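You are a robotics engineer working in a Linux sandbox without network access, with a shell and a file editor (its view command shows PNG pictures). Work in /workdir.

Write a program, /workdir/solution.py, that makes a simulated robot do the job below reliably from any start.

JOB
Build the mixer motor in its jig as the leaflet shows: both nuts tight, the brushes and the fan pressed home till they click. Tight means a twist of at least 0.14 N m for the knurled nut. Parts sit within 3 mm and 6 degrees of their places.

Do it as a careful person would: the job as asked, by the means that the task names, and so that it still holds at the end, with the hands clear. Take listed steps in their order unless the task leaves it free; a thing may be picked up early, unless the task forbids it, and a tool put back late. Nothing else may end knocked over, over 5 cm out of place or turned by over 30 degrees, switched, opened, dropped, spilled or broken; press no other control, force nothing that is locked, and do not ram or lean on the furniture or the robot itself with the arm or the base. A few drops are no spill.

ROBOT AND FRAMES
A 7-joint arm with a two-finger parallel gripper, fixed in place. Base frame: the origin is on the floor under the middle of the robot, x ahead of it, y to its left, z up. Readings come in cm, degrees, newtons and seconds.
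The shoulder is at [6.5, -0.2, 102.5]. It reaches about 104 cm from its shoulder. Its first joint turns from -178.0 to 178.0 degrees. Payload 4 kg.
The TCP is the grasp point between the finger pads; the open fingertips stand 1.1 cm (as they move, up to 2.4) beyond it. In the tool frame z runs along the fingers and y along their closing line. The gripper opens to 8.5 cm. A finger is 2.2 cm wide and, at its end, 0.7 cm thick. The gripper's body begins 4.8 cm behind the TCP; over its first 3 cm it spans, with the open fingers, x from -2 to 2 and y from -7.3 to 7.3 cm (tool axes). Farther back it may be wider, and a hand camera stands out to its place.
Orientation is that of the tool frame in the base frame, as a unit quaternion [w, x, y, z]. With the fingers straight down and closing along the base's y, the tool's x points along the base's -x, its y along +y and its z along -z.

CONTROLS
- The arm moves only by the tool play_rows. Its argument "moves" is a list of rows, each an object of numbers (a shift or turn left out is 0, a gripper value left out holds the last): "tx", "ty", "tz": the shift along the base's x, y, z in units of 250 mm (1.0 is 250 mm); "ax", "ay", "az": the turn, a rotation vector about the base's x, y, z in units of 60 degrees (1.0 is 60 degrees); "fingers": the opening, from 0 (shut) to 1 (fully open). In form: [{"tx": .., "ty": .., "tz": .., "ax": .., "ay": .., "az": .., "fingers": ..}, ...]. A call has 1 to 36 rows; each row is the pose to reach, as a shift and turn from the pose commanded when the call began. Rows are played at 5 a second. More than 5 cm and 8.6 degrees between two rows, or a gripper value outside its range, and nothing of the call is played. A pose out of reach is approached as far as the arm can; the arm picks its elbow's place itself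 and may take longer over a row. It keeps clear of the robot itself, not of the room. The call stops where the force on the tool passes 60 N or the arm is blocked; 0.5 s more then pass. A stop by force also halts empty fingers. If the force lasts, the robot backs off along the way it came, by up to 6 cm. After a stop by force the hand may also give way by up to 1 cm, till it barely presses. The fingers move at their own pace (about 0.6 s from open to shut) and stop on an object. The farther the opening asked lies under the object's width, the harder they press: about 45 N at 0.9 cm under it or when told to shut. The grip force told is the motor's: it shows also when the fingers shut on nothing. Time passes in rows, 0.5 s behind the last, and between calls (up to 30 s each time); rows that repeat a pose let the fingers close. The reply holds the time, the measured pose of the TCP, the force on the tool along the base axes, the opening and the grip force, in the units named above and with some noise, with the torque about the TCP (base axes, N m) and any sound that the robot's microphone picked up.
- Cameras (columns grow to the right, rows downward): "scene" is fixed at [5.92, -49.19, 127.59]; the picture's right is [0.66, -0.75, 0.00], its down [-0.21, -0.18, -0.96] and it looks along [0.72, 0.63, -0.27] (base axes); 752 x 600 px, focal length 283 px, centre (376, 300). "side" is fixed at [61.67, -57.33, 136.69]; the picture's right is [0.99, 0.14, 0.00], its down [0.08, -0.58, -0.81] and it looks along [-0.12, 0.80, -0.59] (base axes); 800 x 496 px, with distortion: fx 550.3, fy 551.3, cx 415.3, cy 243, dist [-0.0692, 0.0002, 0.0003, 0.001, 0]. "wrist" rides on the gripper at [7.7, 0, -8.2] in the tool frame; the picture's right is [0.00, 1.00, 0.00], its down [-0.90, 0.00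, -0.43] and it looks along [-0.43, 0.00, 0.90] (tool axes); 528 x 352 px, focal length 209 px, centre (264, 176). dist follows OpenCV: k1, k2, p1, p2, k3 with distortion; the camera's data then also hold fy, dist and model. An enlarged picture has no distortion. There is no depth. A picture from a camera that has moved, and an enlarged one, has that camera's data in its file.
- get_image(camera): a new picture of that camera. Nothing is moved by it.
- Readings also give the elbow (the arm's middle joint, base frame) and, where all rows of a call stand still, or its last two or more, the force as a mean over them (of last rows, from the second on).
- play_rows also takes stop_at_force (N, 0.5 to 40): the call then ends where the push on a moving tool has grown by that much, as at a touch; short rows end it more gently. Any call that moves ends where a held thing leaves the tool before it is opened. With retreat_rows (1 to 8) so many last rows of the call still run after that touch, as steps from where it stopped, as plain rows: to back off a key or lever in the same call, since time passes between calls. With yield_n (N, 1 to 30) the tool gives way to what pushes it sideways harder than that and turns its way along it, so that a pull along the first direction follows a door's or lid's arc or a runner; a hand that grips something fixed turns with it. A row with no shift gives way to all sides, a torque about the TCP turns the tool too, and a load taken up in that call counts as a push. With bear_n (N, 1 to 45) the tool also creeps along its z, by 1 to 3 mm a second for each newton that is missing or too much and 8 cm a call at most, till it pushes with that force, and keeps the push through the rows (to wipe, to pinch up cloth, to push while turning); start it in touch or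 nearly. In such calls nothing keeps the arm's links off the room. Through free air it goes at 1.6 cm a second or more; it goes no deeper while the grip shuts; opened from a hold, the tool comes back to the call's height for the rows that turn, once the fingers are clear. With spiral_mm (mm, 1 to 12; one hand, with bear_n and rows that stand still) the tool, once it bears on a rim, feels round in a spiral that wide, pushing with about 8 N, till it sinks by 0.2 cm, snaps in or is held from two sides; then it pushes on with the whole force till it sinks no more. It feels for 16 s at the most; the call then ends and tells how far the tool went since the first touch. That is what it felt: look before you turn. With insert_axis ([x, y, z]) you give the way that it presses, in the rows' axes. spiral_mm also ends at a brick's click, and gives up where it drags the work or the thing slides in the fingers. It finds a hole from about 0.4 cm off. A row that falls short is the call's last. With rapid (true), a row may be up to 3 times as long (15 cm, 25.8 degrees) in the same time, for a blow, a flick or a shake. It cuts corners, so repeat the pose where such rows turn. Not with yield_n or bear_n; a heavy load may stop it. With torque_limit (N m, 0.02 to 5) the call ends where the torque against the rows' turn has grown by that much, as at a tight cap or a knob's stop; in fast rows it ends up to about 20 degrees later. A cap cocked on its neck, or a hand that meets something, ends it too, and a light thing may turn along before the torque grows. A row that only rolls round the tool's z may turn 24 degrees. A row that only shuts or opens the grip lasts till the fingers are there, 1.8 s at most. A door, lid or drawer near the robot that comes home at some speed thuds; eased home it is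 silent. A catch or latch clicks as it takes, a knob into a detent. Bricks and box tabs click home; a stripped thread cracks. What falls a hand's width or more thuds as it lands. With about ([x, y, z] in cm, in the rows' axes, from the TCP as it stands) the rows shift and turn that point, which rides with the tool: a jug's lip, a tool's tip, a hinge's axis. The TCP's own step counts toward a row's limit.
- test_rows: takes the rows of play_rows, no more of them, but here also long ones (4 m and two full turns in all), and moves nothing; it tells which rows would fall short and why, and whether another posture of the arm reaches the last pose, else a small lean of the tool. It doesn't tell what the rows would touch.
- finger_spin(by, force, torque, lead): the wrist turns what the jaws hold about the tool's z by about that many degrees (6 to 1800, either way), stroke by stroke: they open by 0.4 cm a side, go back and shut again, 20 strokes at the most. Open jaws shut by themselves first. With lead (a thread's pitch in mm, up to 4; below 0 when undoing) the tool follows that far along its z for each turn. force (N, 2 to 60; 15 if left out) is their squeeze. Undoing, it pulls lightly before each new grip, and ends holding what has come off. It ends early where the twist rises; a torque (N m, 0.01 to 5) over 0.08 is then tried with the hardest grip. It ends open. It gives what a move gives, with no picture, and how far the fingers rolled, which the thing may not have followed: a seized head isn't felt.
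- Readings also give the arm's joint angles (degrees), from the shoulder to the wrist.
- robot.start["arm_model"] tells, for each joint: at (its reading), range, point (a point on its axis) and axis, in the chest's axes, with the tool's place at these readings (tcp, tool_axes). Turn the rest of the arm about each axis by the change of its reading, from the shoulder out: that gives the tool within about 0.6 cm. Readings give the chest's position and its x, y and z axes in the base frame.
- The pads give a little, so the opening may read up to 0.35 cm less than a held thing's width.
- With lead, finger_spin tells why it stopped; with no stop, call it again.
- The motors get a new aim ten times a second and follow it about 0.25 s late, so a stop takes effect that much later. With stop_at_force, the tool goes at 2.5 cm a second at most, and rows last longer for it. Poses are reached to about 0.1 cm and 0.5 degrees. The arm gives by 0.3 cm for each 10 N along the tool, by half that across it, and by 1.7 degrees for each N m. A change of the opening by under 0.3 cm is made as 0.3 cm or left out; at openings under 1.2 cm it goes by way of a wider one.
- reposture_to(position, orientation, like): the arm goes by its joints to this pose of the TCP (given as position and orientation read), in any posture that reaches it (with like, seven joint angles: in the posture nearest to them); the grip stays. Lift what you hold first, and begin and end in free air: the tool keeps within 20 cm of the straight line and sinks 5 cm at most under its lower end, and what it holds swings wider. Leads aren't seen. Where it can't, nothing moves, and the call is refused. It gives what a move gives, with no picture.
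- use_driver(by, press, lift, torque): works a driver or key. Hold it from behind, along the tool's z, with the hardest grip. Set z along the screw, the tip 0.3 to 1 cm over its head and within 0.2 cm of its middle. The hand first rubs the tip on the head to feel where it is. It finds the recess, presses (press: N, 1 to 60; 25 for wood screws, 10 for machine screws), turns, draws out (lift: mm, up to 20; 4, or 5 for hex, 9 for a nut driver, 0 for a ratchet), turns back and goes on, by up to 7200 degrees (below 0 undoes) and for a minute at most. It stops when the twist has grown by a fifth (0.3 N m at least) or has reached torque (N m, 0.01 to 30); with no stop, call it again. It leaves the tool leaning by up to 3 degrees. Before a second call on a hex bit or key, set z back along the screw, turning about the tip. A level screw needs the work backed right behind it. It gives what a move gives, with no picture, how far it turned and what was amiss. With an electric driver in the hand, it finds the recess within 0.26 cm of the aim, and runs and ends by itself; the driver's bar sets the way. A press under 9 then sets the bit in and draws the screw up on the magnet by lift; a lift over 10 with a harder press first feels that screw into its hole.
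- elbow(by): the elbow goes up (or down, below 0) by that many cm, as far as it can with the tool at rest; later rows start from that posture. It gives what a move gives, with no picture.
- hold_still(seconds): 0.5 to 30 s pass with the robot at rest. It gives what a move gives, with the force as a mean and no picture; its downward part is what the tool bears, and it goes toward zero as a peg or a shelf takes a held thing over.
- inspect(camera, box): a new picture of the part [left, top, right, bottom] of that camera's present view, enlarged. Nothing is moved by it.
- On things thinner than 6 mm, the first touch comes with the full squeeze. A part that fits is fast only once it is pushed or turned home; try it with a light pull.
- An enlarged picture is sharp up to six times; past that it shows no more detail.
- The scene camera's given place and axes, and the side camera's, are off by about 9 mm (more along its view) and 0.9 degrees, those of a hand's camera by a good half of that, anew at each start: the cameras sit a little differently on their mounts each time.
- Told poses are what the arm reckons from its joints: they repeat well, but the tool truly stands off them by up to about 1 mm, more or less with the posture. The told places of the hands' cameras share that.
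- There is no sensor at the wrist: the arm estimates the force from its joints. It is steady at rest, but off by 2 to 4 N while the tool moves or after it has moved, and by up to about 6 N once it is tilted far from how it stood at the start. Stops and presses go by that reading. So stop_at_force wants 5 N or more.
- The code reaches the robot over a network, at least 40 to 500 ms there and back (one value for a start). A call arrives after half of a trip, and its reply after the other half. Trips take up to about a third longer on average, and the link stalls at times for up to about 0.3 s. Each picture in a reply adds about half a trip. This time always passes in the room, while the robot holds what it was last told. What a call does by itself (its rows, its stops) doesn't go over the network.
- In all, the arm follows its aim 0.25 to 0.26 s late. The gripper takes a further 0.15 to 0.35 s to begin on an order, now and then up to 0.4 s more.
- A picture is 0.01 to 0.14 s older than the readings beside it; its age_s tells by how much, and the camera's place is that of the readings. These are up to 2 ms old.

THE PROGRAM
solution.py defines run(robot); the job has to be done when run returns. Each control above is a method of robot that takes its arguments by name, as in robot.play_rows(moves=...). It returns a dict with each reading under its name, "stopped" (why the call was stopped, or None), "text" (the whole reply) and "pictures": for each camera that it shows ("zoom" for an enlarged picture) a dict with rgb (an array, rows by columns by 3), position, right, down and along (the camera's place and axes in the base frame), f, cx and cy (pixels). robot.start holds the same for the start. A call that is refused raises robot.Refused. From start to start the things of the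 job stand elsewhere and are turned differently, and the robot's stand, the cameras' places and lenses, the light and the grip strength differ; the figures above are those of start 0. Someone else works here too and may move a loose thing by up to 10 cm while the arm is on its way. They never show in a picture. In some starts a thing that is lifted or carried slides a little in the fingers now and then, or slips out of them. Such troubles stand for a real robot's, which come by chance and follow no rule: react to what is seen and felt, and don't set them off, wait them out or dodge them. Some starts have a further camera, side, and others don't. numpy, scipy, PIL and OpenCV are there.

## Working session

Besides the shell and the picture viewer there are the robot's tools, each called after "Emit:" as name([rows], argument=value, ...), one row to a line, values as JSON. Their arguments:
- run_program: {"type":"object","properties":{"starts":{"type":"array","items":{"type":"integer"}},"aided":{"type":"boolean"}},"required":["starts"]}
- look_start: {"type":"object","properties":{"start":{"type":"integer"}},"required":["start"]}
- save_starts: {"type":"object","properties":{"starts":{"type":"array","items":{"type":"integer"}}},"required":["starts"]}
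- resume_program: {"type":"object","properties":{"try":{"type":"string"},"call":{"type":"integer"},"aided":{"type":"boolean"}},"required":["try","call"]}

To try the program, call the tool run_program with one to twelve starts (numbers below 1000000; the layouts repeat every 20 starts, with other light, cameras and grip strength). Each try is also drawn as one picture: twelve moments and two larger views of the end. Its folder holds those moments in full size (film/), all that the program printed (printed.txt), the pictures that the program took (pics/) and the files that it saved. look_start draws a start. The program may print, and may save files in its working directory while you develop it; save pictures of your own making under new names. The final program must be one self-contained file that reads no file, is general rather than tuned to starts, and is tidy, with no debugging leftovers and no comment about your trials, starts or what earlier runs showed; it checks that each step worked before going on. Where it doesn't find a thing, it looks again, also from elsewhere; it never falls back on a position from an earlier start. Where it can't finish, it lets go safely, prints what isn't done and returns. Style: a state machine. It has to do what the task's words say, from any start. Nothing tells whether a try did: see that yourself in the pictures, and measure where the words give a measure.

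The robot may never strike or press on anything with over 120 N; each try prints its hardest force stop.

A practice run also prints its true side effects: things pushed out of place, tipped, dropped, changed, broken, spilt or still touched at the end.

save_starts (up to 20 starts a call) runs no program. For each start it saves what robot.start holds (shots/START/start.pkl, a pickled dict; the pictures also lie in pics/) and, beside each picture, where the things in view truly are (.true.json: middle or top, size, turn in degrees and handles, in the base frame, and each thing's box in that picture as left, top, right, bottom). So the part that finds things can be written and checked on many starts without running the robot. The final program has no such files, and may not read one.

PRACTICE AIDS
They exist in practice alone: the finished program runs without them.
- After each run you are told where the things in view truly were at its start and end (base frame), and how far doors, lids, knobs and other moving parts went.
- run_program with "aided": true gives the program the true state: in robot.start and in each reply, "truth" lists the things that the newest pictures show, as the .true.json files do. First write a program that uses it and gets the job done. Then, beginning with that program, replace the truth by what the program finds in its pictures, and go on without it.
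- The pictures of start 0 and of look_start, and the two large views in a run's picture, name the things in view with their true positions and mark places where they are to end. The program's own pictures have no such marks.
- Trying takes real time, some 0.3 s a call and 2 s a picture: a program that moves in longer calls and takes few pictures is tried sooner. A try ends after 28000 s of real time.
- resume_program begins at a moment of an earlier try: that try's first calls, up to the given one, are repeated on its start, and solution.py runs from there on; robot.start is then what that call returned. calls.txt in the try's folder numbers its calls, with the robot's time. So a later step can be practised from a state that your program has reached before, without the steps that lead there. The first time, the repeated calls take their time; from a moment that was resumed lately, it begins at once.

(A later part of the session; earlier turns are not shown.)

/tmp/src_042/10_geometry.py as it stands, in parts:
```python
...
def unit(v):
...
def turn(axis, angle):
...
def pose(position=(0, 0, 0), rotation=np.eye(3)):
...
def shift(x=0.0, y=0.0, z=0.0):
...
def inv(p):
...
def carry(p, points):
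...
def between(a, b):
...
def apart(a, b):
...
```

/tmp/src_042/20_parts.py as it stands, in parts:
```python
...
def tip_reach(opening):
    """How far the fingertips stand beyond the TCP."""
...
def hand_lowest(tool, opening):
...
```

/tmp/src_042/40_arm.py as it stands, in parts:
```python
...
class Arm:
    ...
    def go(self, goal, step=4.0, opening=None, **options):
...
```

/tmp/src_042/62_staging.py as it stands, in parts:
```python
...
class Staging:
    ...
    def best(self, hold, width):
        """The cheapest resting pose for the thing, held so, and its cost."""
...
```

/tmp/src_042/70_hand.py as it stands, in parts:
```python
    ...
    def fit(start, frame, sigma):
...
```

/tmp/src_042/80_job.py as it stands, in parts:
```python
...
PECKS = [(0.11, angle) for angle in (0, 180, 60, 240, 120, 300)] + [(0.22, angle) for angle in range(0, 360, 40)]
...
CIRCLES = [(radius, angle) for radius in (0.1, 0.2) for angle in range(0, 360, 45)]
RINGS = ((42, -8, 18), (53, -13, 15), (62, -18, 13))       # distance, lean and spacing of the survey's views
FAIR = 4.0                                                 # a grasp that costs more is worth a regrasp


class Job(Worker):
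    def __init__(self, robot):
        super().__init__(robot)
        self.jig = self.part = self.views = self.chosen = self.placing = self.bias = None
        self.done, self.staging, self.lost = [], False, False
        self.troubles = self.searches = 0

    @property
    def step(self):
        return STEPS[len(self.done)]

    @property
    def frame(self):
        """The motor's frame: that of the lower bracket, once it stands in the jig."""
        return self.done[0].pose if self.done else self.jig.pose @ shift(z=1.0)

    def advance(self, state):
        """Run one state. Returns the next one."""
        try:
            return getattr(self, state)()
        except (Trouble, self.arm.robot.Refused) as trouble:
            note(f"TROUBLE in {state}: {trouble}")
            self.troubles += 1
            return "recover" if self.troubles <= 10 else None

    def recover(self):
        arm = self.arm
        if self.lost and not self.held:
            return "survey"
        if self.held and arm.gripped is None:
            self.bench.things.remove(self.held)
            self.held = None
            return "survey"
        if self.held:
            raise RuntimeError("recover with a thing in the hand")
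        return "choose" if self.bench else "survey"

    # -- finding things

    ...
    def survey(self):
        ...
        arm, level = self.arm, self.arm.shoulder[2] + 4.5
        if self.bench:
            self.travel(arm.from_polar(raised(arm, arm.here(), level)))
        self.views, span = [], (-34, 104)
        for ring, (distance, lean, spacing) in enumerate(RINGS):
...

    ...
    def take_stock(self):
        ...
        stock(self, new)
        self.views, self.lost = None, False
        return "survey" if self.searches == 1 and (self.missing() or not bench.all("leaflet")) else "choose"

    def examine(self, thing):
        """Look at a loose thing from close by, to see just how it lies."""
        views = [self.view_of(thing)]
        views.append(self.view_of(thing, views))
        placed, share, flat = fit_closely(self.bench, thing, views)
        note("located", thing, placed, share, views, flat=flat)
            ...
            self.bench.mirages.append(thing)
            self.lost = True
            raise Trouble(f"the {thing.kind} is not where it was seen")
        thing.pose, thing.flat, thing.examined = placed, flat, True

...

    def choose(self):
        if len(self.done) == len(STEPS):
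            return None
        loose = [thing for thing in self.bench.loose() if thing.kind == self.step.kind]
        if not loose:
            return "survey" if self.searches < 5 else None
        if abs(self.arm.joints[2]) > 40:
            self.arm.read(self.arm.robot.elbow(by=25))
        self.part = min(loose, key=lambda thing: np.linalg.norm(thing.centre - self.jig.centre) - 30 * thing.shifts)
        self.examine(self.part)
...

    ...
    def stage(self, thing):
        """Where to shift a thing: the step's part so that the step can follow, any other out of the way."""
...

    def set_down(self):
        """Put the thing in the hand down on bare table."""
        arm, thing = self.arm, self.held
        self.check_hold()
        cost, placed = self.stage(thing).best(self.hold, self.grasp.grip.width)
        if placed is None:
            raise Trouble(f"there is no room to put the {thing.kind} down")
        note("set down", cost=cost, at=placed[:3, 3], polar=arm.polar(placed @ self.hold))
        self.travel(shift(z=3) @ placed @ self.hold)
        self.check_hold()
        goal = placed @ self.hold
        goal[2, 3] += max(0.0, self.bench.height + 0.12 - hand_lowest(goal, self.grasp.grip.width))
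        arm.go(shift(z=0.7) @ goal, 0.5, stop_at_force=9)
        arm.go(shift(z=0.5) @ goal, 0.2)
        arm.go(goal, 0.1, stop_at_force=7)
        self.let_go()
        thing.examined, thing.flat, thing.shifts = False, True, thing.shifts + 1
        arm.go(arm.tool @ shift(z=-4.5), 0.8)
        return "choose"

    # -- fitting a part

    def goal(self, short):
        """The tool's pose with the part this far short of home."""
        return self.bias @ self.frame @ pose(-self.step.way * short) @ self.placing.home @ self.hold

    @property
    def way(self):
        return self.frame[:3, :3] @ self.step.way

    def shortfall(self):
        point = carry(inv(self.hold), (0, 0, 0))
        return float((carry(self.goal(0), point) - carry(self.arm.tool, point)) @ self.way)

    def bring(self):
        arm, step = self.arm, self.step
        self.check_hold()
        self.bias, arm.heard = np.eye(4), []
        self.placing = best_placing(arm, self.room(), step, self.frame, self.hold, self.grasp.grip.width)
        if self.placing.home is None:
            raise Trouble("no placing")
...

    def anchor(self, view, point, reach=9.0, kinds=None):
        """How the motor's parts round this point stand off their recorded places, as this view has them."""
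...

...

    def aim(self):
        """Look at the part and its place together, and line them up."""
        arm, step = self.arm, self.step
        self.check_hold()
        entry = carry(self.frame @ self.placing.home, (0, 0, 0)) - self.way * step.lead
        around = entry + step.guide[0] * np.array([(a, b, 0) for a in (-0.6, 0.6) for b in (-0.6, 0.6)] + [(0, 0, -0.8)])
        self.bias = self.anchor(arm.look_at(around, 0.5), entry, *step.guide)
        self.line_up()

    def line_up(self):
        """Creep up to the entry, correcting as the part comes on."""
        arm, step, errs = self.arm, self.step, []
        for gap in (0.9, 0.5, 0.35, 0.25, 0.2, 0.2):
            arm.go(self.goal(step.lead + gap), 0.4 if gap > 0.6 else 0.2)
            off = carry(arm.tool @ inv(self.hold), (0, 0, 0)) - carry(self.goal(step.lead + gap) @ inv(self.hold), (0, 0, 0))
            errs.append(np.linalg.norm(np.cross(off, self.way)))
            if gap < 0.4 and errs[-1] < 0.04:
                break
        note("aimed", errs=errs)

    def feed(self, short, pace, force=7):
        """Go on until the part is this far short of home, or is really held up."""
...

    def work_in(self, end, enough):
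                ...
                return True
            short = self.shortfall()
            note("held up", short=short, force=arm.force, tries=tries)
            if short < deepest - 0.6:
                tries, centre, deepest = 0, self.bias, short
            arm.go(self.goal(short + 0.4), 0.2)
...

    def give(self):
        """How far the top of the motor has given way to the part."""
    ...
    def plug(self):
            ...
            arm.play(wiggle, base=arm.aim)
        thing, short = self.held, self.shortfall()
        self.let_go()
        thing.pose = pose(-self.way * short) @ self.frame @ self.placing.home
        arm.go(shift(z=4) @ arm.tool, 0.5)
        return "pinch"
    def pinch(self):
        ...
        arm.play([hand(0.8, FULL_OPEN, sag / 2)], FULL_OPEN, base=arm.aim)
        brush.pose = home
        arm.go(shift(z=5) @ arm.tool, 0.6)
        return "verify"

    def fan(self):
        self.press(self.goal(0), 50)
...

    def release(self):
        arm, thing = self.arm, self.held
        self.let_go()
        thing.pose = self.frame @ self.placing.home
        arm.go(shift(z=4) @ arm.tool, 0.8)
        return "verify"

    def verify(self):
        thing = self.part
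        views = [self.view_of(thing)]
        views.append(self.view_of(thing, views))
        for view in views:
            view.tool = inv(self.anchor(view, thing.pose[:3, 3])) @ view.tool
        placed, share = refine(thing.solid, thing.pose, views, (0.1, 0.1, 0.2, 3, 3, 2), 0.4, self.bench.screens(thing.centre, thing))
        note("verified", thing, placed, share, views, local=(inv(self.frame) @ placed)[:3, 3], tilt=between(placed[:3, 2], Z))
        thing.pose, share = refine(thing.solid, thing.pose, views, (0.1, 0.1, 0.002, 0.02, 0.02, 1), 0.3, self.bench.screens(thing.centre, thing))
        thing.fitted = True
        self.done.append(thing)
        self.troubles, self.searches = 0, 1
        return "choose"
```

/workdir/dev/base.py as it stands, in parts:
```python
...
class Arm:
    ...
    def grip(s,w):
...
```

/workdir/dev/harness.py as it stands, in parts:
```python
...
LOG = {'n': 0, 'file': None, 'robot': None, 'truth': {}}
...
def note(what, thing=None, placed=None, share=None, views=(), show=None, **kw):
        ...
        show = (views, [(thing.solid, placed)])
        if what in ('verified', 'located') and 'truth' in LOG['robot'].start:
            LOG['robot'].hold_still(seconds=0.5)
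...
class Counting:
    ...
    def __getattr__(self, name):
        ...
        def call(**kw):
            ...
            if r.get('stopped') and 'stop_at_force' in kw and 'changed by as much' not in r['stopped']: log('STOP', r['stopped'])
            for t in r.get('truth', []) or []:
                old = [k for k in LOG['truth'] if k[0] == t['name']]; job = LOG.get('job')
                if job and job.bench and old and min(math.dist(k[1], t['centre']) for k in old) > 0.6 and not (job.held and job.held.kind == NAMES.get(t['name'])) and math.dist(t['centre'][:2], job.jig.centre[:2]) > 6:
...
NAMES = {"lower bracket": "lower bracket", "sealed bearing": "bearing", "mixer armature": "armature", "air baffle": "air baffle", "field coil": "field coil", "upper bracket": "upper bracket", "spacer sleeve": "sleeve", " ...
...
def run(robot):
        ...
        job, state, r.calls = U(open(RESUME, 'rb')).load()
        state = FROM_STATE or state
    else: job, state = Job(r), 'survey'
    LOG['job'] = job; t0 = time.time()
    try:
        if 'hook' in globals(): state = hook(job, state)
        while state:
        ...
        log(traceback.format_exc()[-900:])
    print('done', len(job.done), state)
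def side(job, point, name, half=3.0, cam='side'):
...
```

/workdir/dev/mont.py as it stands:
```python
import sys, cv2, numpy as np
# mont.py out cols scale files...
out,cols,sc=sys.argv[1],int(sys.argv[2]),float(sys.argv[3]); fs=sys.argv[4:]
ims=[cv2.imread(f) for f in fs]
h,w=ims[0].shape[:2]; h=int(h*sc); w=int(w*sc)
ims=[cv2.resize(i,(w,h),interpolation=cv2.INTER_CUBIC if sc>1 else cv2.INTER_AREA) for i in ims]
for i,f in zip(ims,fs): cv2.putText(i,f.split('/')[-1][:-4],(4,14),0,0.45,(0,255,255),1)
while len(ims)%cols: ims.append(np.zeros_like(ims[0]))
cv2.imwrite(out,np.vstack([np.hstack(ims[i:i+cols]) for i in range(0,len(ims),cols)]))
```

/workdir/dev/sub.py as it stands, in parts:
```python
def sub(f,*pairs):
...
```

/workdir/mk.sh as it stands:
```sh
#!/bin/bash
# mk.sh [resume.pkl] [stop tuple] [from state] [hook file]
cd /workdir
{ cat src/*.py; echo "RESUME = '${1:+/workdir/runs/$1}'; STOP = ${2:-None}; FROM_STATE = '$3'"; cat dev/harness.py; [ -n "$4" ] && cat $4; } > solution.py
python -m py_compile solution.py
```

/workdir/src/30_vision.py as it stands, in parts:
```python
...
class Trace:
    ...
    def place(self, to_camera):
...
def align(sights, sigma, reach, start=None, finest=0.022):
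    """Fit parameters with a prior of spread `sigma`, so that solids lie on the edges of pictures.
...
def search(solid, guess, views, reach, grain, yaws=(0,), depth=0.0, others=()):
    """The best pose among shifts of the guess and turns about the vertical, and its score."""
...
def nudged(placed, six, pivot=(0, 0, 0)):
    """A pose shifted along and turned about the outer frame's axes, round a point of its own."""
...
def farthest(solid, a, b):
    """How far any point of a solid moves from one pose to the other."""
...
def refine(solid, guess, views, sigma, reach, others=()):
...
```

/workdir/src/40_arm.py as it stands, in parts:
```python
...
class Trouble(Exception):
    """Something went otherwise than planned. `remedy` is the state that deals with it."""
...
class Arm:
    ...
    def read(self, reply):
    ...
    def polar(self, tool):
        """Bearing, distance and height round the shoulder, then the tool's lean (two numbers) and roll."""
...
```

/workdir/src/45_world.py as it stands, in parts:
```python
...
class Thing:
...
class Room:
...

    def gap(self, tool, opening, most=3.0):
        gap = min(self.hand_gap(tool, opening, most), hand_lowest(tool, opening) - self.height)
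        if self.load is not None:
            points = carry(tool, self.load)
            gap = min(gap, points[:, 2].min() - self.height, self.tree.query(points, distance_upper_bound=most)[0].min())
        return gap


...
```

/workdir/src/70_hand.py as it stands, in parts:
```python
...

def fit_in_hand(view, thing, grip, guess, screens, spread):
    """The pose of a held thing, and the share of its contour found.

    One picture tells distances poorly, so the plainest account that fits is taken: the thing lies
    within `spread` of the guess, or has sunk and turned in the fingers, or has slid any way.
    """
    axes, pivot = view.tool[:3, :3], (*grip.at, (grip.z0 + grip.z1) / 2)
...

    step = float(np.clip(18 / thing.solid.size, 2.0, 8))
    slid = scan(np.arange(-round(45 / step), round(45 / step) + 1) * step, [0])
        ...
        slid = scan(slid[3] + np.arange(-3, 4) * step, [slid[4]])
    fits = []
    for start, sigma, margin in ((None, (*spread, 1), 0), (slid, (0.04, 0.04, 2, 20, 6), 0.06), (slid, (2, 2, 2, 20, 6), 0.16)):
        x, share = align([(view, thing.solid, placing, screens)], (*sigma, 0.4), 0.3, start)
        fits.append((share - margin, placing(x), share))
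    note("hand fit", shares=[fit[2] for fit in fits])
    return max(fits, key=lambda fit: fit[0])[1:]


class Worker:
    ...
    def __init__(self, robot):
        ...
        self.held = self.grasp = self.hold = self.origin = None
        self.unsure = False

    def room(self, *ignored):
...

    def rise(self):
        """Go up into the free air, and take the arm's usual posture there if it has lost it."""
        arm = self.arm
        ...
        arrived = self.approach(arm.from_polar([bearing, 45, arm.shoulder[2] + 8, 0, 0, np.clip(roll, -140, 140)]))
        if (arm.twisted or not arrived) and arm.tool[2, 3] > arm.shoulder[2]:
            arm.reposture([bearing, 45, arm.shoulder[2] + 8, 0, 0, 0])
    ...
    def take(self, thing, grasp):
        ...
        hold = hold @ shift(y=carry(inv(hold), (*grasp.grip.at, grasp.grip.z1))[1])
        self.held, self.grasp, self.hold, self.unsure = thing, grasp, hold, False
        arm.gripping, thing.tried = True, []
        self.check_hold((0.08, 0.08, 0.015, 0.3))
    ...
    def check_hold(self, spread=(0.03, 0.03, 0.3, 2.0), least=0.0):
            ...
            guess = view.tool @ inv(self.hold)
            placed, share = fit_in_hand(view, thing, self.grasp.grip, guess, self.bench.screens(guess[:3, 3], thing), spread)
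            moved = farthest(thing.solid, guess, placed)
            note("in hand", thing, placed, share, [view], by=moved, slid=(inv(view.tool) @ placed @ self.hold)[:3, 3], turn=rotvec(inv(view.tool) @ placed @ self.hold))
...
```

View /tmp/m1.png

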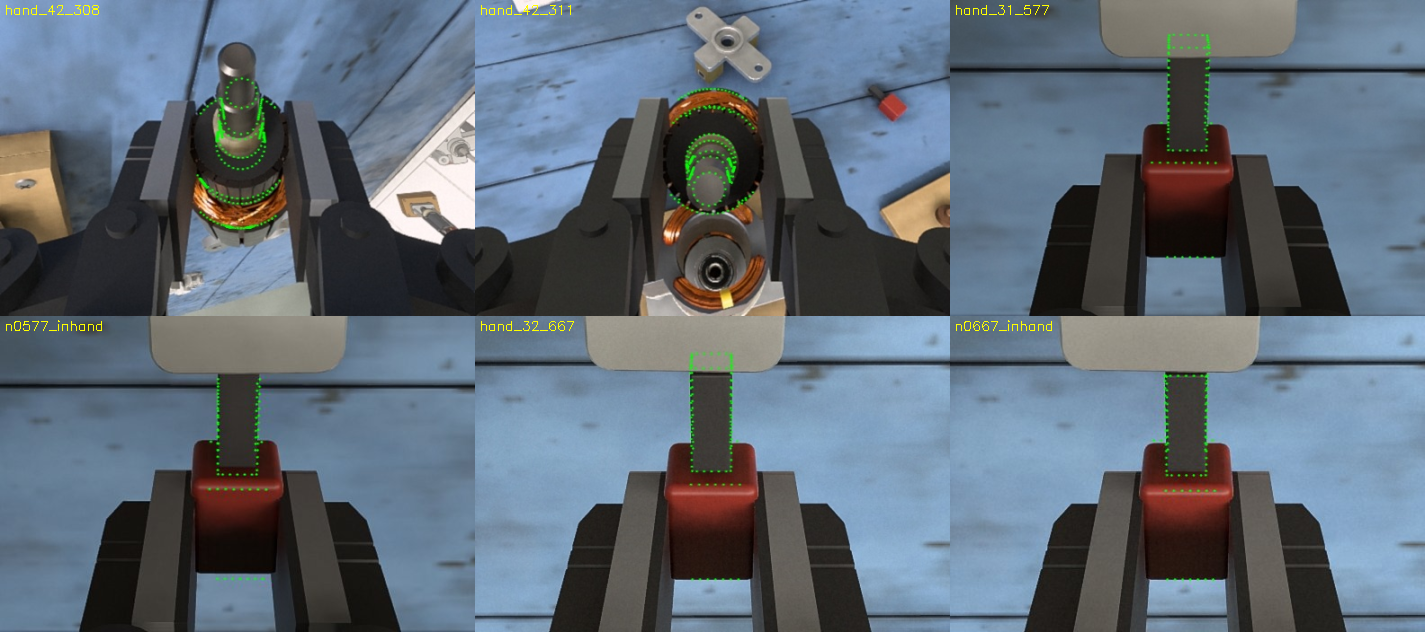

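```bash
cd /workdir && python - <<'E'
exec(open('/workdir/dev/sub.py').read())
sub('/workdir/src/70_hand.py',
('''def fit_in_hand(view, thing, grip, guess, screens, spread):
    """The pose of a held thing, and the share of its contour found.

    One picture tells distances poorly, so the plainest account that fits is taken: the thing lies
    within `spread` of the guess, or has sunk and turned in the fingers, or has slid any way.
    """''','''def fit_in_hand(view, thing, grip, guess, screens, spread, usual):
    """The pose of a held thing, and the share of its contour found.

    One picture tells distances poorly, so the plainest account that fits is taken: the thing lies within
    `spread` of the guess; or, with less than the `usual` share there, it has sunk and turned, or slid any way.
    """'''),
('''    step = float(np.clip(18''','''    def fit(start, sigma, margin):
        x, share = align([(view, thing.solid, placing, screens)], (*sigma, 0.4), 0.3, start)
        return share - margin, placing(x), share

    near = fit(None, (*spread, 1), 0)
    if near[0] > 0.92 * usual:
        return near[1:]
    step = float(np.clip(18'''),
('''    fits = []
    for start, sigma, margin in ((None, (*spread, 1), 0), (slid, (0.04, 0.04, 2, 20, 6), 0.06), (slid, (2, 2, 2, 20, 6), 0.16)):
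        x, share = align([(view, thing.solid, placing, screens)], (*sigma, 0.4), 0.3, start)
        fits.append((share - margin, placing(x), share))
    note("hand fit", shares=[fit[2] for fit in fits])
    return max(fits, key=lambda fit: fit[0])[1:]
''','''    fits = [near, fit(slid, (0.04, 0.04, 2, 20, 6), 0.06), fit(slid, (2, 2, 2, 20, 6), 0.16)]
    note("hand fit", shares=[found[2] for found in fits])
    return max(fits, key=lambda found: found[0])[1:]
'''),
("        self.unsure = False\n","        self.unsure, self.shares = False, []\n"),
("        self.held, self.grasp, self.hold, self.unsure = thing, grasp, hold, False\n","        self.held, self.grasp, self.hold, self.shares = thing, grasp, hold, [0.4]\n"),
('''            placed, share = fit_in_hand(view, thing, self.grasp.grip, guess, self.bench.screens(guess[:3, 3], thing), spread)
''','''            screens = self.bench.screens(guess[:3, 3], thing)
            placed, share = fit_in_hand(view, thing, self.grasp.grip, guess, screens, spread, max(self.shares))
            self.shares.append(share)
'''))
s=open('/workdir/src/80_job.py').read()
def cut(a,b,new):
    global s
    i=s.index(a); j=s.index(b,i) if b else len(s)
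    s=s[:i]+new+s[j:]
cut('FAIR = 4.0','    # -- finding things','''FAIR = 4.0                                                 # a grasp that costs more is worth a regrasp
PATIENCE = 12                                              # troubles in one step before the job is given up
MENDS = {"bearing": "seat", "nut": "screw", "brush": "pinch", "fan": "seat"}


class Job(Worker):
    """Each state is a method that returns the name of the next state."""

    def __init__(self, robot):
        super().__init__(robot)
        self.jig = self.part = self.views = self.chosen = self.placing = self.bias = self.reason = None
        self.done, self.staging, self.entering, self.fast = [], False, False, False
        self.troubles = self.searches = self.mends = 0

    @property
    def step(self):
        return STEPS[len(self.done)]

    @property
    def frame(self):
        """The motor's frame: that of the lower bracket, once it stands in the jig."""
        return self.done[0].pose if self.done else self.jig.pose @ shift(z=1.0)

    def advance(self, state):
        """Run one state. Returns the next one, which after a trouble is its remedy."""
        try:
            return getattr(self, state)()
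        except (Trouble, self.arm.robot.Refused) as trouble:
            note(f"TROUBLE in {state}: {trouble}")
            self.troubles, self.reason = self.troubles + 1, str(trouble)
            if self.troubles > PATIENCE + 6:
                return None
            if self.troubles > PATIENCE + (3 if self.arm.gripping else 0):
                return "leave"
            return getattr(trouble, "remedy", "recover")

    # -- after a trouble

    def recover(self):
        if self.held:
            return "withdraw" if self.entering else "set_down"
        return "choose" if self.bench else "survey"

    def withdraw(self):
        """Draw the part back out the way it came, to put it down and take it anew."""
        out = pose(-self.way * max(0.0, self.step.lead + self.step.hover - self.shortfall())) @ self.arm.tool
        self.entering = False
        return "set_down" if self.edge_on(out, 0.3, 12) else "release"

    def slipped(self):
        """The part has left the fingers: it may be on its way into the motor, or anywhere on the table."""
        thing, over_place = self.held, self.entering
        thing.pose, thing.examined = self.arm.tool @ inv(self.hold), False
        self.held = self.grasp = self.hold = None
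        self.arm.go(shift(z=3) @ self.arm.tool, 0.8)
        if over_place:
            return "trace"
        self.bench.things.remove(thing)
        return "survey"

    def leave(self):
        """Ease down whatever is still in the hand, and draw the hand clear."""
        if self.arm.gripping:
            self.edge_on(pose(Z * (self.bench.height - self.room().lowest(self.arm.tool, self.arm.opening))) @ self.arm.tool, 0.4)
            self.let_go()
        self.held = None
        if self.bench:
            self.rise()
        return None

''')
s=s.replace('''        if self.bench:
            self.travel(arm.from_polar(raised(arm, arm.here(), level)))
''','''        if self.bench:
            self.rise()
''')
s=s.replace("        self.views, self.lost = None, False\n","        self.views = None\n")
s=s.replace('''        views = [self.view_of(thing)]
        views.append(self.view_of(thing, views))
        placed, share, flat''','''        views = self.views_of(thing)
        placed, share, flat''')
s=s.replace('''            self.lost = True
            raise Trouble(f"the {thing.kind} is not where it was seen")''','''            raise Trouble(f"the {thing.kind} is not where it was seen", "survey")''')
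cut('    def choose(self):','        if abs(self.arm.joints[2])','''    def choose(self):
        self.entering = False
        if len(self.done) == len(STEPS) or self.troubles > PATIENCE:
            return "leave"
        loose = [thing for thing in self.bench.loose() if thing.kind == self.step.kind]
        if not loose:
            self.reason = f"no {self.step.kind} is to be found"
            return "survey" if self.searches < 6 else "leave"
''')
cut('    def set_down(self):','    def anchor(','''    def set_down(self):
        """Put the thing in the hand down on bare table, or else back where it was."""
        arm, thing = self.arm, self.held
        self.check_hold()
        cost, placed = self.stage(thing).best(self.hold, self.grasp.grip.width)
        placed = self.origin if placed is None else placed
        note("set down", cost=cost, at=placed[:3, 3], polar=arm.polar(placed @ self.hold))
        self.travel(shift(z=3) @ placed @ self.hold)
        if self.check_hold():
            placed = self.stage(thing).best(self.hold, self.grasp.grip.width)[1]
            placed = self.origin if placed is None else placed
            self.travel(shift(z=3) @ placed @ self.hold)
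        goal = placed @ self.hold
        goal[2, 3] += max(0.0, self.bench.height + 0.12 - hand_lowest(goal, self.grasp.grip.width))
        if self.edge_on(shift(z=0.7) @ goal, 0.5, 9):
            arm.go(shift(z=0.5) @ goal, 0.2)
            arm.go(goal, 0.1, stop_at_force=7)
        self.let_go()
        thing.examined, thing.flat, thing.shifts = False, True, thing.shifts + 1
        arm.go(arm.tool @ shift(z=-4.5), 0.8)
        return "choose"

    # -- fitting a part

    @property
    def home(self):
        """The part's place in the motor, as the hand camera last had it."""
        return self.bias @ self.frame @ self.placing.home

    @property
    def way(self):
        return self.frame[:3, :3] @ self.step.way

    def goal(self, short):
        """The tool's pose with the held part this far short of home."""
        return pose(-self.way * short) @ self.home @ self.hold

    def shortfall(self):
        placed = self.arm.tool @ inv(self.hold) if self.held else self.part.pose
        return float((self.home[:3, 3] - placed[:3, 3]) @ self.way)

    def place_in_motor(self):
        """Settle how the part, as it lies in the fingers now, is to go in."""
        if self.unsure:
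            raise Trouble(f"the {self.step.kind} has slid too far in the fingers")
        placing = best_placing(self.arm, self.room(), self.step, self.frame, self.hold, self.grasp.grip.width)
        if placing.home is None:
            raise Trouble(f"the {self.step.kind} can't be fitted as it is held")
        self.bias, self.placing = np.eye(4), placing
        note("placing", cost=placing.cost, drop=placing.drop, polar=self.arm.polar(self.goal(0)))

    def bring(self):
        self.check_hold()
        self.place_in_motor()
        self.arm.heard, self.fast, self.mends = [], self.step.kind not in ("nut", "brush", "fan"), 0
        self.travel(self.goal(self.step.lead + self.step.hover))
        self.entering = True
        return "aim"

''')
cut('    def aim(self):','    def line_up(','''    def aim(self):
        """Look at the part and its place together, and line them up."""
        arm, step = self.arm, self.step
        if self.check_hold() or self.unsure:
            arm.go(pose(-self.way * max(0.0, step.lead + step.hover - self.shortfall())) @ arm.tool, 0.5)
            self.place_in_motor()
            self.travel(self.goal(step.lead + step.hover))
        entry = carry(self.frame @ self.placing.home, (0, 0, 0)) - self.way * step.lead
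        around = entry + step.guide[0] * np.array([(a, b, 0) for a in (-0.6, 0.6) for b in (-0.6, 0.6)] + [(0, 0, -0.8)])
        self.bias = self.anchor(arm.look_at(around, 0.5), entry, *step.guide)
        self.line_up()
        if step.kind == "brush":
            return "plug"
        if self.check_hold(least=1):
            arm.go(pose(-self.way * step.hover) @ arm.tool, 0.5)
            self.place_in_motor()
            self.travel(self.goal(step.lead + step.hover))
            raise Trouble(f"the {step.kind} has slid in the fingers", "aim")
        return "insert"

''')
cut('    def feed(self','    def give(self)','''    def feed(self, end):
        """Go on, slowly at first, until the part is this far short of home. Returns whether it got there."""
        first = max(end, self.shortfall() - 0.9)
        return self.edge_on(self.goal(first), 0.1) and (first == end or self.edge_on(self.goal(end), 0.3))

    def insert(self):
        """Feed the part in. Where it is held up, see whether it has slid, and try a little to each side."""
        arm, step, drop = self.arm, self.step, self.placing.drop
        tries, centre, deepest = 0, self.bias, self.shortfall()
        side, enough = unit(np.cross(self.way, self.frame[:3, 0])), max(drop, step.tight) + 0.25
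        while not self.feed(drop if drop > 0.4 else -0.4) and self.shortfall() > enough:
            slid = self.check_hold(least=1)
            short = self.shortfall()
            note("held up", short=short, force=arm.force, tries=tries)
            if tries == len(PECKS) or slid and farthest(self.held.solid, arm.tool @ inv(self.hold), self.goal(short) @ inv(self.hold)) > 0.8:
                raise Trouble(f"the {step.title} does not go in")
            if short < enough:
                break
            if short < deepest - 0.6:
                tries, centre, deepest = 0, self.bias, short
            arm.go(pose(-self.way * 0.4) @ arm.tool, 0.2)
            radius, angle = PECKS[tries]
            self.bias, tries = pose(turn(self.way, angle) @ side * radius * (not slid)) @ centre, tries + 1
            arm.go(self.goal(short + 0.3), 0.1)
        note("inserted", short=self.shortfall(), force=arm.force, off=arm.tool[:3, 3] - self.goal(0)[:3, 3])
        if step.kind == "bearing":
            self.press(self.goal(0), 12)
        if step.kind == "fan":
            self.press(self.goal(0), 46)
        if step.kind in ("bearing", "nut"):
            self.let_go()
            return MENDS[step.kind]
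        return "release"

    def press(self, home, most, slack=None):
        """Push toward this pose of the tool, on its line, till a click is heard or the force is `most`; then ease off.

        With `slack`, that near to the pose is near enough; held up farther off, the tool feels round in a small circle.
        """
        arm, way, side = self.arm, self.way, unit(np.cross(self.way, self.frame[:3, 0]))
        arm.aim, start, rest = arm.tool, arm.tool, arm.force
        offsets, offset, sliding = iter(CIRCLES), np.zeros(3), False
        for _ in range(70):
            error = home[:3, 3] + offset - arm.tool[:3, 3]
            ahead, pushing = error @ way, (rest - arm.force) @ way
            note("push", short=ahead, off=error - way * ahead, force=arm.force, sound=arm.heard)
            if "snap" in arm.heard or ahead < -0.45 or slack and ahead < slack / 2 and pushing > 20:
                break
            if pushing > most - 1.5:
                radius, angle = next(offsets, (None, None))
                if slack is None or ahead < slack or radius is None:
                    break
                error = error - offset
                offset = turn(way, angle) @ side * radius
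                error = error + offset
            stride = np.clip((most - pushing) / 24, -0.1, 0.55 if sliding and ahead > 1.1 else 0.25)
            before = arm.tool[:3, 3]
            if not arm.push(way * stride + 0.8 * (error - way * ahead), 0.2):
                break
            sliding = (arm.tool[:3, 3] - before) @ way > 0.6 * stride > 0
        eased_off = pose(way * ((arm.tool[:3, 3] - start[:3, 3]) @ way) + offset) @ start
        arm.play(arm.line(arm.aim, eased_off, 0.4), base=arm.aim)

    def seat(self):
        """Press a bearing, or a fan that has not clicked, home with the fingertips."""
        arm, thing, short = self.arm, self.part, max(self.shortfall(), 0.0)
        opening = 1.1 if self.step.title == "upper bearing" else 0.5
        rotation = (self.home @ self.chosen[1].hold)[:3, :3]
        edge = -1.1 if rotation[2, 0] > 0.2 else 0
        goal = pose(carry(self.home, (0, 0, thing.solid.high[2])) - rotation @ (edge, 0, tip_reach(opening)), rotation)
        if self.mends:
            self.travel(shift(z=short + 3) @ goal, opening)
        else:
            arm.go(shift(z=1.3) @ arm.tool, 0.4)
            arm.set_fingers(opening)
        arm.go(shift(z=short + 0.5) @ goal, 0.3)
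        arm.go(shift(z=short + 0.3) @ goal, 0.1)
        arm.go(shift(z=-0.2) @ goal, 0.1, stop_at_force=6)
        self.press(goal, 46 if self.mends else 36, 0.15 if thing.kind == "bearing" else None)
        note("seated", off=arm.tool[:3, 3] - goal[:3, 3])
        arm.go(shift(z=4) @ arm.tool, 0.8)
        return "verify"

    def screw(self):
        """Take a nut that sits on its stud squarely, and turn it down tight."""
        arm, grasp = self.arm, self.chosen[1]
        tool = pose(-self.way * max(self.shortfall(), 0.0)) @ self.home @ grasp.hold
        if self.mends:
            self.travel(shift(z=3) @ tool, open_wide(grasp.grip))
        if apart(arm.tool, tool) > 0.08 or between(arm.tool[:3, 2], tool[:3, 2]) > 1.5:
            self.edge_on(tool, 0.2)
        for _ in range(4):
            arm.read(arm.robot.finger_spin(by=900, force=15, torque=0.25, lead=1.0))
            note("spun", width=arm.opening, left=(arm.tool[:3, 3] - (self.home @ grasp.hold)[:3, 3]), text=arm.stopped)
            if arm.stopped:
                break
        self.fast, arm.aim = "torque asked for" in (arm.stopped or ""), arm.tool
        arm.set_fingers(open_wide(grasp.grip))
        arm.go(shift(z=4) @ arm.tool, 0.8)
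        return "verify"

''')
s=s.replace('''        thing, short = self.held, self.shortfall()
        self.let_go()
        thing.pose = pose(-self.way * short) @ self.frame @ self.placing.home
''','''        short = self.shortfall()
        self.let_go()
        self.part.pose = pose(-self.way * short) @ self.frame @ self.placing.home
''')
s=s.replace("        brush.pose = home\n","")
cut('    def fan(self):',None,'''    def release(self):
        self.let_go()
        self.arm.go(shift(z=4) @ self.arm.tool, 0.8)
        return "verify"

    # -- checking a step

    def motor_views(self, margin):
        """Two views of the part, each set right by the parts that are in place."""
        views = self.views_of(self.part, margin)
        for view in views:
            view.tool = inv(self.anchor(view, self.part.pose[:3, 3])) @ view.tool
        return views

    def standing(self, placed):
        """How far a part in this pose is short of home, and whether it is on its way there: in line and not tilted."""
        home, middle = self.frame @ self.placing.home, self.part.solid.middle
        offset = carry(home, middle) - carry(placed, middle)
        upright = between(placed[:3, 2], home[:3, 2]) < (14 if self.part.kind in MENDS else 5)
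        return float(offset @ self.way), upright and np.linalg.norm(np.cross(offset, self.way)) < 0.4

    def verify(self):
        """See that the part sits in its place, and has clicked or is tight if it should be."""
        thing = self.part
        thing.pose = self.frame @ self.placing.home
        views, screens = self.motor_views(2.0), self.bench.screens(thing.centre, thing)
        placed, share = refine(thing.solid, thing.pose, views, (0.1, 0.1, 0.2, 3, 3, 2), 0.4, screens)
        note("verified", thing, placed, share, views, local=(inv(self.frame) @ placed)[:3, 3], tilt=between(placed[:3, 2], Z))
        short, in_line = self.standing(placed)
        self.fast = self.fast or "snap" in self.arm.heard
        if share < 0.38 or short > 0.24 or not in_line:
            raise Trouble(f"the {self.step.title} is not in its place", "trace")
        if not self.fast and self.mends < 3:
            self.mends += 1
            raise Trouble(f"the {self.step.title} is not fast", MENDS[thing.kind])
        thing.pose = refine(thing.solid, thing.pose, views, (0.1, 0.1, 0.002, 0.02, 0.02, 1), 0.3, screens)[0]
        thing.fitted = True
        self.done.append(thing)
        self.troubles, self.searches = 0, 1
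        return "choose"

    def trace(self):
        """Look for the part all along its way into the motor, and choose how to go on from there."""
        thing, lead, home = self.part, self.step.lead, self.frame @ self.placing.home
        thing.pose = pose(-self.way * lead / 2) @ home
        views, screens = self.motor_views(2.5 + lead / 2), self.bench.screens(thing.centre, thing)
        guesses = [nudged(home, np.r_[-self.way * short, turn(Z, yaw) @ X * tilt], thing.solid.middle)
                   for short in np.arange(0, lead + 1.1, 1.0) for tilt, yaw in [(0, 0)] + [(8, yaw) for yaw in range(0, 360, 90)]]
        tried = sorted((search(thing.solid, guess, views, 0.75, 0.15, (0,), 0.6, screens) for guess in guesses), key=lambda pair: -pair[1])
        placed, share = max((refine(thing.solid, guess, views, (0.3, 0.3, 0.3, 6, 6, 5), 0.3, screens) for guess, _ in tried[:4]),
                            key=lambda pair: pair[1])
        note("traced", thing, placed, share, views, standing=self.standing(placed))
        if share < 0.36:
            self.bench.things.remove(thing)
            return "survey"
        thing.pose, thing.shifts, self.mends = placed, 0, self.mends + 1
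        short, in_line = self.standing(placed)
        if in_line and thing.kind in MENDS and short < lead - 0.1:
            return MENDS[thing.kind]
        return "verify" if in_line and short < 0.24 else "choose"
''')
open('/workdir/src/80_job.py','w').write(s)
sub('/workdir/src/45_world.py',
('''    def gap(self, tool, opening, most=3.0):
        gap = min(self.hand_gap(tool, opening, most), hand_lowest(tool, opening) - self.height)
        if self.load is not None:
            points = carry(tool, self.load)
            gap = min(gap, points[:, 2].min() - self.height, self.tree.query(points, distance_upper_bound=most)[0].min())
        return gap
''','''    def lowest(self, tool, opening):
        """The height of the lowest point of the hand and its load."""
        return min(hand_lowest(tool, opening), math.inf if self.load is None else carry(tool, self.load)[:, 2].min())

    def gap(self, tool, opening, most=3.0):
        gap = min(self.hand_gap(tool, opening, most), self.lowest(tool, opening) - self.height)
        if self.load is not None:
            gap = min(gap, self.tree.query(carry(tool, self.load), distance_upper_bound=most)[0].min())
        return gap
'''))
sub('/workdir/dev/harness.py',
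("old = [k for k in LOG['truth'] if k[0] == t['name']]; job = LOG.get('job')","old = [k for k in olds if k[0] == t['name']]; job = LOG.get('job')\n                if len(old) < sum(u['name'] == t['name'] for u in r['truth']) or len(old) < (KINDS[NAMES[t['name']]].count if NAMES.get(t['name']) in KINDS else 1): old = []"),
("            for t in r.get('truth', []) or []:\n","            olds = list(LOG['truth'])\n            for t in r.get('truth', []) or []:\n"),
("if what in ('verified', 'located') and","if what in ('verified', 'located', 'traced') and"),
("    print('done', len(job.done), state)","    print('done', len(job.done), state, job.reason)"))
E
./mk.sh && grep -n "gripped\|self.lost\|heard(" src/*.py; grep -n "raised(" src/*.py
```

```text
src/45_world.py:94:def raised(arm, polar, level):
src/45_world.py:125:        up, over = raised(arm, start, level), raised(arm, end, level)
```

```bash
cd /workdir && python - <<'E'
exec(open('/workdir/dev/sub.py').read())
sub('/workdir/src/80_job.py',
('''        thing, over_place = self.held, self.entering
        thing.pose, thing.examined = self.arm.tool @ inv(self.hold), False
        self.held = self.grasp = self.hold = None
        self.arm.go(shift(z=3) @ self.arm.tool, 0.8)
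        if over_place:
''','''        thing = self.held
        thing.pose, thing.examined = self.arm.tool @ inv(self.hold), False
        self.held = self.grasp = self.hold = None
        self.arm.go(shift(z=3) @ self.arm.tool, 0.8)
        if self.placing and math.dist(thing.centre[:2], self.jig.centre[:2]) < 9:
'''),
("        self.entering = False\n        if len(self.done)","        self.entering, self.placing = False, None\n        if len(self.done)"),
('''    def aim(self):
        """Look at the part and its place together, and line them up."""
        arm, step = self.arm, self.step
        if self.check_hold() or self.unsure:
            arm.go(pose(-self.way * max(0.0, step.lead + step.hover - self.shortfall())) @ arm.tool, 0.5)
            self.place_in_motor()
            self.travel(self.goal(step.lead + step.hover))
''','''    def backed_off(self):
        """The tool's pose with the part drawn straight back to where it is aimed from."""
        return pose(-self.way * max(0.0, self.step.lead + self.step.hover - self.shortfall())) @ self.arm.tool

    def heed_slide(self, least):
        if self.check_hold(least=least) or self.unsure:
            self.arm.go(self.backed_off(), 0.5)
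            raise Trouble(f"the {self.step.kind} has slid in the fingers", "bring")

    def aim(self):
        """Look at the part and its place together, and line them up."""
        arm, step = self.arm, self.step
        self.heed_slide(0)
'''),
('''        if self.check_hold(least=1):
            arm.go(pose(-self.way * step.hover) @ arm.tool, 0.5)
            self.place_in_motor()
            self.travel(self.goal(step.lead + step.hover))
            raise Trouble(f"the {step.kind} has slid in the fingers", "aim")
        return "insert"''','''        self.heed_slide(1)
        return "insert"'''),
('''        out = pose(-self.way * max(0.0, self.step.lead + self.step.hover - self.shortfall())) @ self.arm.tool
        self.entering = False
        return "set_down" if self.edge_on(out, 0.3, 12) else "release"''','''        self.entering = False
        return "set_down" if self.edge_on(self.backed_off(), 0.3, 12) else "release"'''),
('''    def place_in_motor(self):
        """Settle how the part, as it lies in the fingers now, is to go in."""
        if self.unsure:''','''    def bring(self):
        """Settle how the part, as it lies in the fingers now, is to go in, and carry it to the motor."""
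        self.check_hold()
        if self.unsure:'''),
('''
    def bring(self):
        self.check_hold()
        self.place_in_motor()
''',''),
('''        arm.set_fingers(open_wide(grasp.grip))
        arm.go(shift(z=4) @ arm.tool, 0.8)
        return "verify"''','''        arm.go(shift(z=4) @ arm.tool, 0.8)
        return "verify"'''),
("        if share < 0.38 or short > 0.24","        if share < (0.3 if self.mends else 0.38) or short > 0.24"),
('''        if in_line and thing.kind in MENDS and short < lead - 0.1:
            return MENDS[thing.kind]
        return "verify" if in_line and short < 0.24 else "choose"
''','''        if in_line and short < 0.2:
            return "verify"
        return MENDS[thing.kind] if in_line and thing.kind in MENDS and short < lead - 0.1 else "choose"
'''))
sub('/workdir/src/70_hand.py',
('''    def rise(self):
        """Go up into the free air, and take the arm's usual posture there if it has lost it."""''','''    def rise(self, anew=False):
        """Go up into the free air, and take the arm's usual posture there if it has lost it, or `anew`."""'''),
("        if (arm.twisted or not arrived) and","        if (anew or arm.twisted or not arrived) and"),
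("            self.rise()\n            if not self.approach","            self.rise(anew=True)\n            if not self.approach"))
sub('/workdir/dev/harness.py',
("        state = FROM_STATE or state\n","        state = FROM_STATE or state\n        for k, v in dict(reason=None, entering=False, fast=True, mends=0, unsure=False, shares=[0.4], origin=None).items(): job.__dict__.setdefault(k, v)\n        job.arm.__dict__.setdefault('gripping', job.held is not None)\n        for t in (job.bench.things if job.bench else []): t.__dict__.setdefault('tried', [])\n"))
E
./mk.sh 042_start35/s0154_1_verify.pkl "(2,'pick')"; ls runs/042_start3[034]/s*_bring.pkl runs/042_start42/s*4_bring.pkl | tr '\n' ' '
```

```text
runs/042_start30/s0080_0_bring.pkl runs/042_start30/s0111_1_bring.pkl runs/042_start30/s0162_2_bring.pkl runs/042_start30/s0224_3_bring.pkl runs/042_start30/s0321_4_bring.pkl runs/042_start33/s0079_0_bring.pkl runs/042_start33/s0111_1_bring.pkl runs/042_start33/s0172_2_bring.pkl runs/042_start33/s0200_3_bring.pkl runs/042_start34/s0081_0_bring.pkl runs/042_start34/s0115_1_bring.pkl runs/042_start34/s0166_2_bring.pkl runs/042_start34/s0198_3_bring.pkl runs/042_start34/s0259_4_bring.pkl runs/042_start34/s0291_5_bring.pkl runs/042_start34/s0324_6_bring.pkl runs/042_start34/s0358_7_bring.pkl runs/042_start42/s0307_4_bring.pkl 
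```

Emit:
resume_program(try="runs/042_start35", call=154, aided=true)

```text
start 35: the program ran to its end; ended at 503 s after 115 calls; force stops 0; side effects: none; picture: runs/044_start35/film.png
truly, at the start (base frame, cm): lower bracket middle [28.2, 64.2, 80.3], turned -118.0 degrees; sealed bearing middle [43.0, 28.2, 73.7], turned -45.0 degrees; mixer armature middle [5.2, 72.8, 73.8], turned 133.0 degrees; air baffle middle [-0.1, 64.2, 72.9], turned 61.0 degrees; field coil middle [19.4, 45.4, 75.6], turned -110.0 degrees; upper bracket middle [38.8, 53.1, 73.7], turned -45.0 degrees; sealed bearing middle [47.2, 23.9, 73.7], turned -45.0 degrees; spacer sleeve middle [61.2, 21.2, 74.1], turned 41.0 degrees; spacer sleeve middle [26.6, 32.4, 74.1], turned 62.0 degrees; knurled nut middle [76.7, 32.7, 72.8], turned -166.0 degrees; carbon brush middle [62.0, 32.8, 72.7], turned -32.0 degrees; knurled nut middle [32.5, 22.0, 72.8], turned -153.0 degrees; carbon brush middle [59.6, 24.7, 72.7], turned -50.0 degrees; cooling fan middle [48.9, 8.0, 72.8], turned -54.0 degrees; parts board middle [44.8, 21.4, 73.0], turned -45.0 degrees; drilled block middle [14.7, 64.2, 73.2], turned -45.0 degrees
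truly, at the end (base frame, cm): lower bracket middle [31.7, 38.8, 81.3], turned 135.0 degrees; sealed bearing middle [31.7, 38.8, 75.2], turned -5.0 degrees; mixer armature middle [5.2, 72.8, 73.8], turned 133.0 degrees; air baffle middle [-0.1, 64.2, 72.9], turned 61.0 degrees; field coil middle [19.4, 45.4, 75.6], turned -110.0 degrees; upper bracket middle [38.8, 53.1, 73.7], turned -45.0 degrees; sealed bearing middle [47.2, 23.9, 73.7], turned -45.0 degrees; spacer sleeve middle [61.2, 21.2, 74.1], turned 41.0 degrees; spacer sleeve middle [26.6, 32.4, 74.1], turned 62.0 degrees; knurled nut middle [76.7, 32.7, 72.8], turned -166.0 degrees; carbon brush middle [62.0, 32.8, 72.7], turned -32.0 degrees; knurled nut middle [32.5, 22.0, 72.8], turned -153.0 degrees; carbon brush middle [59.6, 24.7, 72.7], turned -50.0 degrees; cooling fan middle [48.9, 8.0, 72.8], turned -54.0 degrees; drilled block middle [14.7, 64.2, 73.2], turned -45.0 degrees
done 2 pick the part slipped out of the fingers
```

```bash
cd /workdir && ./lg 044 35 0 9999 "push\|anchor" 200 | tail -28; cat runs/044_start35/printed.txt | tail -3 | cut -c1-300
```

```text
[209] placing cost=1.85 drop=0.16 polar=[56.35 47.25 77.92 7.52 38.84 169.06]
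[210] == aim lower bearing t=108
[211] in hand bearing share 0.84 at [31.55 38.79 76.59] moved [-0.02 0.01 -2.19] rot [-4.02 1.76 3.85] by=0.07 slid=[-0.1 -0. -0.] turn=[0.02 1.78 -0.]
[215] aimed errs=[0.09 0.05 0.04]
[216] in hand bearing share 0.84 at [31.57 38.74 75.77] moved [0.03 -0.05 -0.81] rot [0.77 -0.23 -0.03] by=0.04 slid=[-0.05 -0.01 0.01] turn=[0. 0.68 -0.]
[218] in hand bearing share 0.86 at [31.58 38.76 75.75] moved [-0.03 0.01 -0.04] rot [-0.51 0.55 0.04] by=0.04 slid=[-0.05 -0.01 0.01] turn=[0.01 0.66 -0.]
[218] held up short=0.72 force=[1.1 1.1 2.] tries=0
[223] in hand bearing share 0.85 at [31.6 38.6 75.69] moved [-0.01 -0.18 -0.06] rot [-0.48 0.26 0.21] by=0.04 slid=[-0.05 -0.01 0.01] turn=[0. 0.63 -0.]
[223] held up short=0.69 force=[2.1 -1.6 -0.2] tries=1
[228] in hand bearing share 0.85 at [31.75 38.86 75.71] moved [0.14 0.24 -0.02] rot [-0.61 0.6 -0.27] by=0.03 slid=[-0.04 -0. 0.] turn=[0.01 0.59 -0.]
[228] held up short=0.68 force=[1.5 0.1 0.7] tries=2
[233] in hand bearing share 0.85 at [31.53 38.81 75.76] moved [-0.24 -0.07 0.04] rot [-0.39 0.49 0.46] by=0.03 slid=[-0.04 -0.01 0.] turn=[0.01 0.6 -0.]
[233] held up short=0.73 force=[1.2 -1.2 -1.] tries=3
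[238] in hand bearing share 0.85 at [31.77 38.75 75.74] moved [0.25 -0.06 -0.03] rot [-0.66 0.58 -0.33] by=0.04 slid=[-0.05 -0. 0.01] turn=[0. 0.63 -0.]
[238] held up short=0.73 force=[0.8 0.3 1.] tries=4
[243] in hand bearing share 0.85 at [31.61 38.85 75.75] moved [-0.14 0.08 -0.02] rot [-0.14 0.55 -0.05] by=0.03 slid=[-0.04 0. 0.] turn=[0. 0.59 -0.]
[243] held up short=0.75 force=[1.4 -0.9 1.8] tries=5
[245] STOP play_rows stopped in row 2: the held thing left the tool; the commanded pose is now the measured one
[245] LOST width=1.08 asked=1.20 at=[32.1 39.34 79.11] text=stopped in row 2: the held thing left the tool; the commanded pose is now the measured one heard=[]
[245] TROUBLE in insert: the part slipped out of the fingers 
[245] == slipped lower bearing t=141
[246] == trace lower bearing t=142
[252] traced bearing share 0.75 at [31.6 38.74 75.08] moved [0.02 -0.01 -0.17] rot [1.64 2.06 0.11] TRUE [31.7, 38.8, 75.2] tilt 3 standing=[0.03 1.]
[258] verified bearing share 0.79 at [31.6 38.74 75.05] moved [0.02 -0.01 0.] rot [0.6 1.53 -0.] TRUE [31.7, 38.8, 75.2] tilt 3 local=[0.01 0.01 1.7] tilt=1.63
[258] == choose air baffle t=154
[263] located air baffle share 0.61 at [-0.15 64.24 72.85] moved [0.04 0.07 0.] rot [0. -0. -1.99] TRUE [-0.1, 64.2, 72.9] tilt 0 flat=True
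[268] located armature share 0.50 at [5.27 72.92 73.95] moved [0.06 -0.07 0.39] rot [-5.24 -2.44 0.12] TRUE [5.2, 72.8, 73.8] tilt 92 flat=False
[268] grasp kind=armature staging=True pitch=110 hold=[-0.99 -0.1 12.14] polar=[88.7 75.21 74.84 -12.89 -12.8 -45.2]
done 2 pick the part slipped out of the fingers
```

```bash
cd /workdir && ./lg 044 35 0 209 "push\|anchor" 180 | head -30; python dev/mont.py /tmp/m1.png 2 0.6 runs/044_start35/n01[56]*verified.jpg runs/044_start35/n01[67]*traced.jpg runs/044_start35/n0243_inhand.jpg
```

```text
[155] JOINTS [28.2, 36.2, -44.0, 94.3, -152.1, -60.8, 86.0]
[156] JOINTS [28.2, 36.2, -44.0, 94.3, -152.1, -60.8, 86.0]
[158] JOINTS [26.7, 25.3, -48.7, 71.6, -161.2, -91.0, 94.4]
[158] TROUBLE in verify: it found no way there; nothing moved 
[158] == recover lower bearing t=4
[158] == choose lower bearing t=4
[159] JOINTS [30.3, 23.7, -41.4, 71.6, -164.6, -90.3, 97.4]
[160] JOINTS [30.4, 23.8, -41.4, 71.6, -164.5, -90.2, 97.3]
[161] REPOSTURE joints=[64.5 18.8 13.5 73.2 -4.6 88.6 4.2]
[167] located bearing share 0.61 at [31.62 38.76 75.11] moved [0.04 0.01 0.06] rot [-1.82 -1.57 -0.11] TRUE [31.7, 38.7, 75.1] tilt 0 flat=False
[167] grasp kind=bearing staging=False pitch=35 hold=[-0.83 -0.11 2.89] polar=[56.87 45.69 77.65 -10.51 -33.36 -13.26]
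[168] JOINTS [44.5, 36.5, -34.5, 138.4, 121.4, 42.7, -142.4]
[169] JOINTS [44.7, 38.6, -34.6, 138.7, 123.0, 44.6, -144.0]
[170] pre-grasp bearing share 0.75 at [31.62 38.78 75.1] moved [-0. 0.02 -0.01] rot [0. 0.01 -0.] 
[171] JOINTS [43.2, 47.0, -33.2, 135.1, 129.4, 48.1, -145.2]
[172] JOINTS [42.6, 46.6, -33.4, 135.1, 129.6, 47.4, -144.8]
[173] JOINTS [42.9, 46.9, -33.4, 135.0, 129.5, 47.6, -144.9]
[174] JOINTS [43.5, 47.0, -33.3, 135.2, 128.9, 48.5, -145.3]
[175] JOINTS [44.1, 45.9, -32.7, 135.2, 128.7, 47.4, -145.5]
[175] closed width=1.05 want=2.20 force=[-4.8 -0.8 6.7] err=[-0.22 0.03 0.42]
[176] JOINTS [43.9, 45.7, -32.7, 135.2, 128.7, 47.2, -145.3]
[177] JOINTS [44.6, 39.5, -34.5, 138.0, 122.7, 44.7, -143.3]
[177] TROUBLE in pick: the fingers missed the bearing 
[177] == recover lower bearing t=43
[177] == choose lower bearing t=43
[184] located bearing share 0.66 at [31.7 38.84 75.13] moved [0.08 0.06 0.03] rot [4.71 0.04 -0.09] TRUE [31.7, 38.8, 75.1] tilt 0 flat=False
[184] grasp kind=bearing staging=False pitch=35 hold=[0.83 0.09 2.89] polar=[56.19 47.24 77.71 9.21 30.63 165.44]
[186] pre-grasp bearing share 0.78 at [31.71 38.82 75.12] moved [0.01 -0.01 -0.01] rot [0. -0.01 -0.] 
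[191] closed width=1.24 want=2.20 force=[3.6 -1.1 6.8] err=[0.18 0.07 0.37]
[193] TROUBLE in pick: the fingers missed the bearing [ WARN:0@0.008] global loadsave.cpp:275 findDecoder imread_('runs/044_start35/n01[56]*verified.jpg'): can't open/read file: check file path/integrity
[ WARN:0@0.008] global loadsave.cpp:275 findDecoder imread_('runs/044_start35/n01[67]*traced.jpg'): can't open/read file: check file path/integrity
Traceback (most recent call last):
  File "/workdir/dev/mont.py", line 5, in <module>
    h,w=ims[0].shape[:2]; h=int(h*sc); w=int(w*sc)
        ^^^^^^^^^^^^
AttributeError: 'NoneType' object has no attribute 'shape'
```

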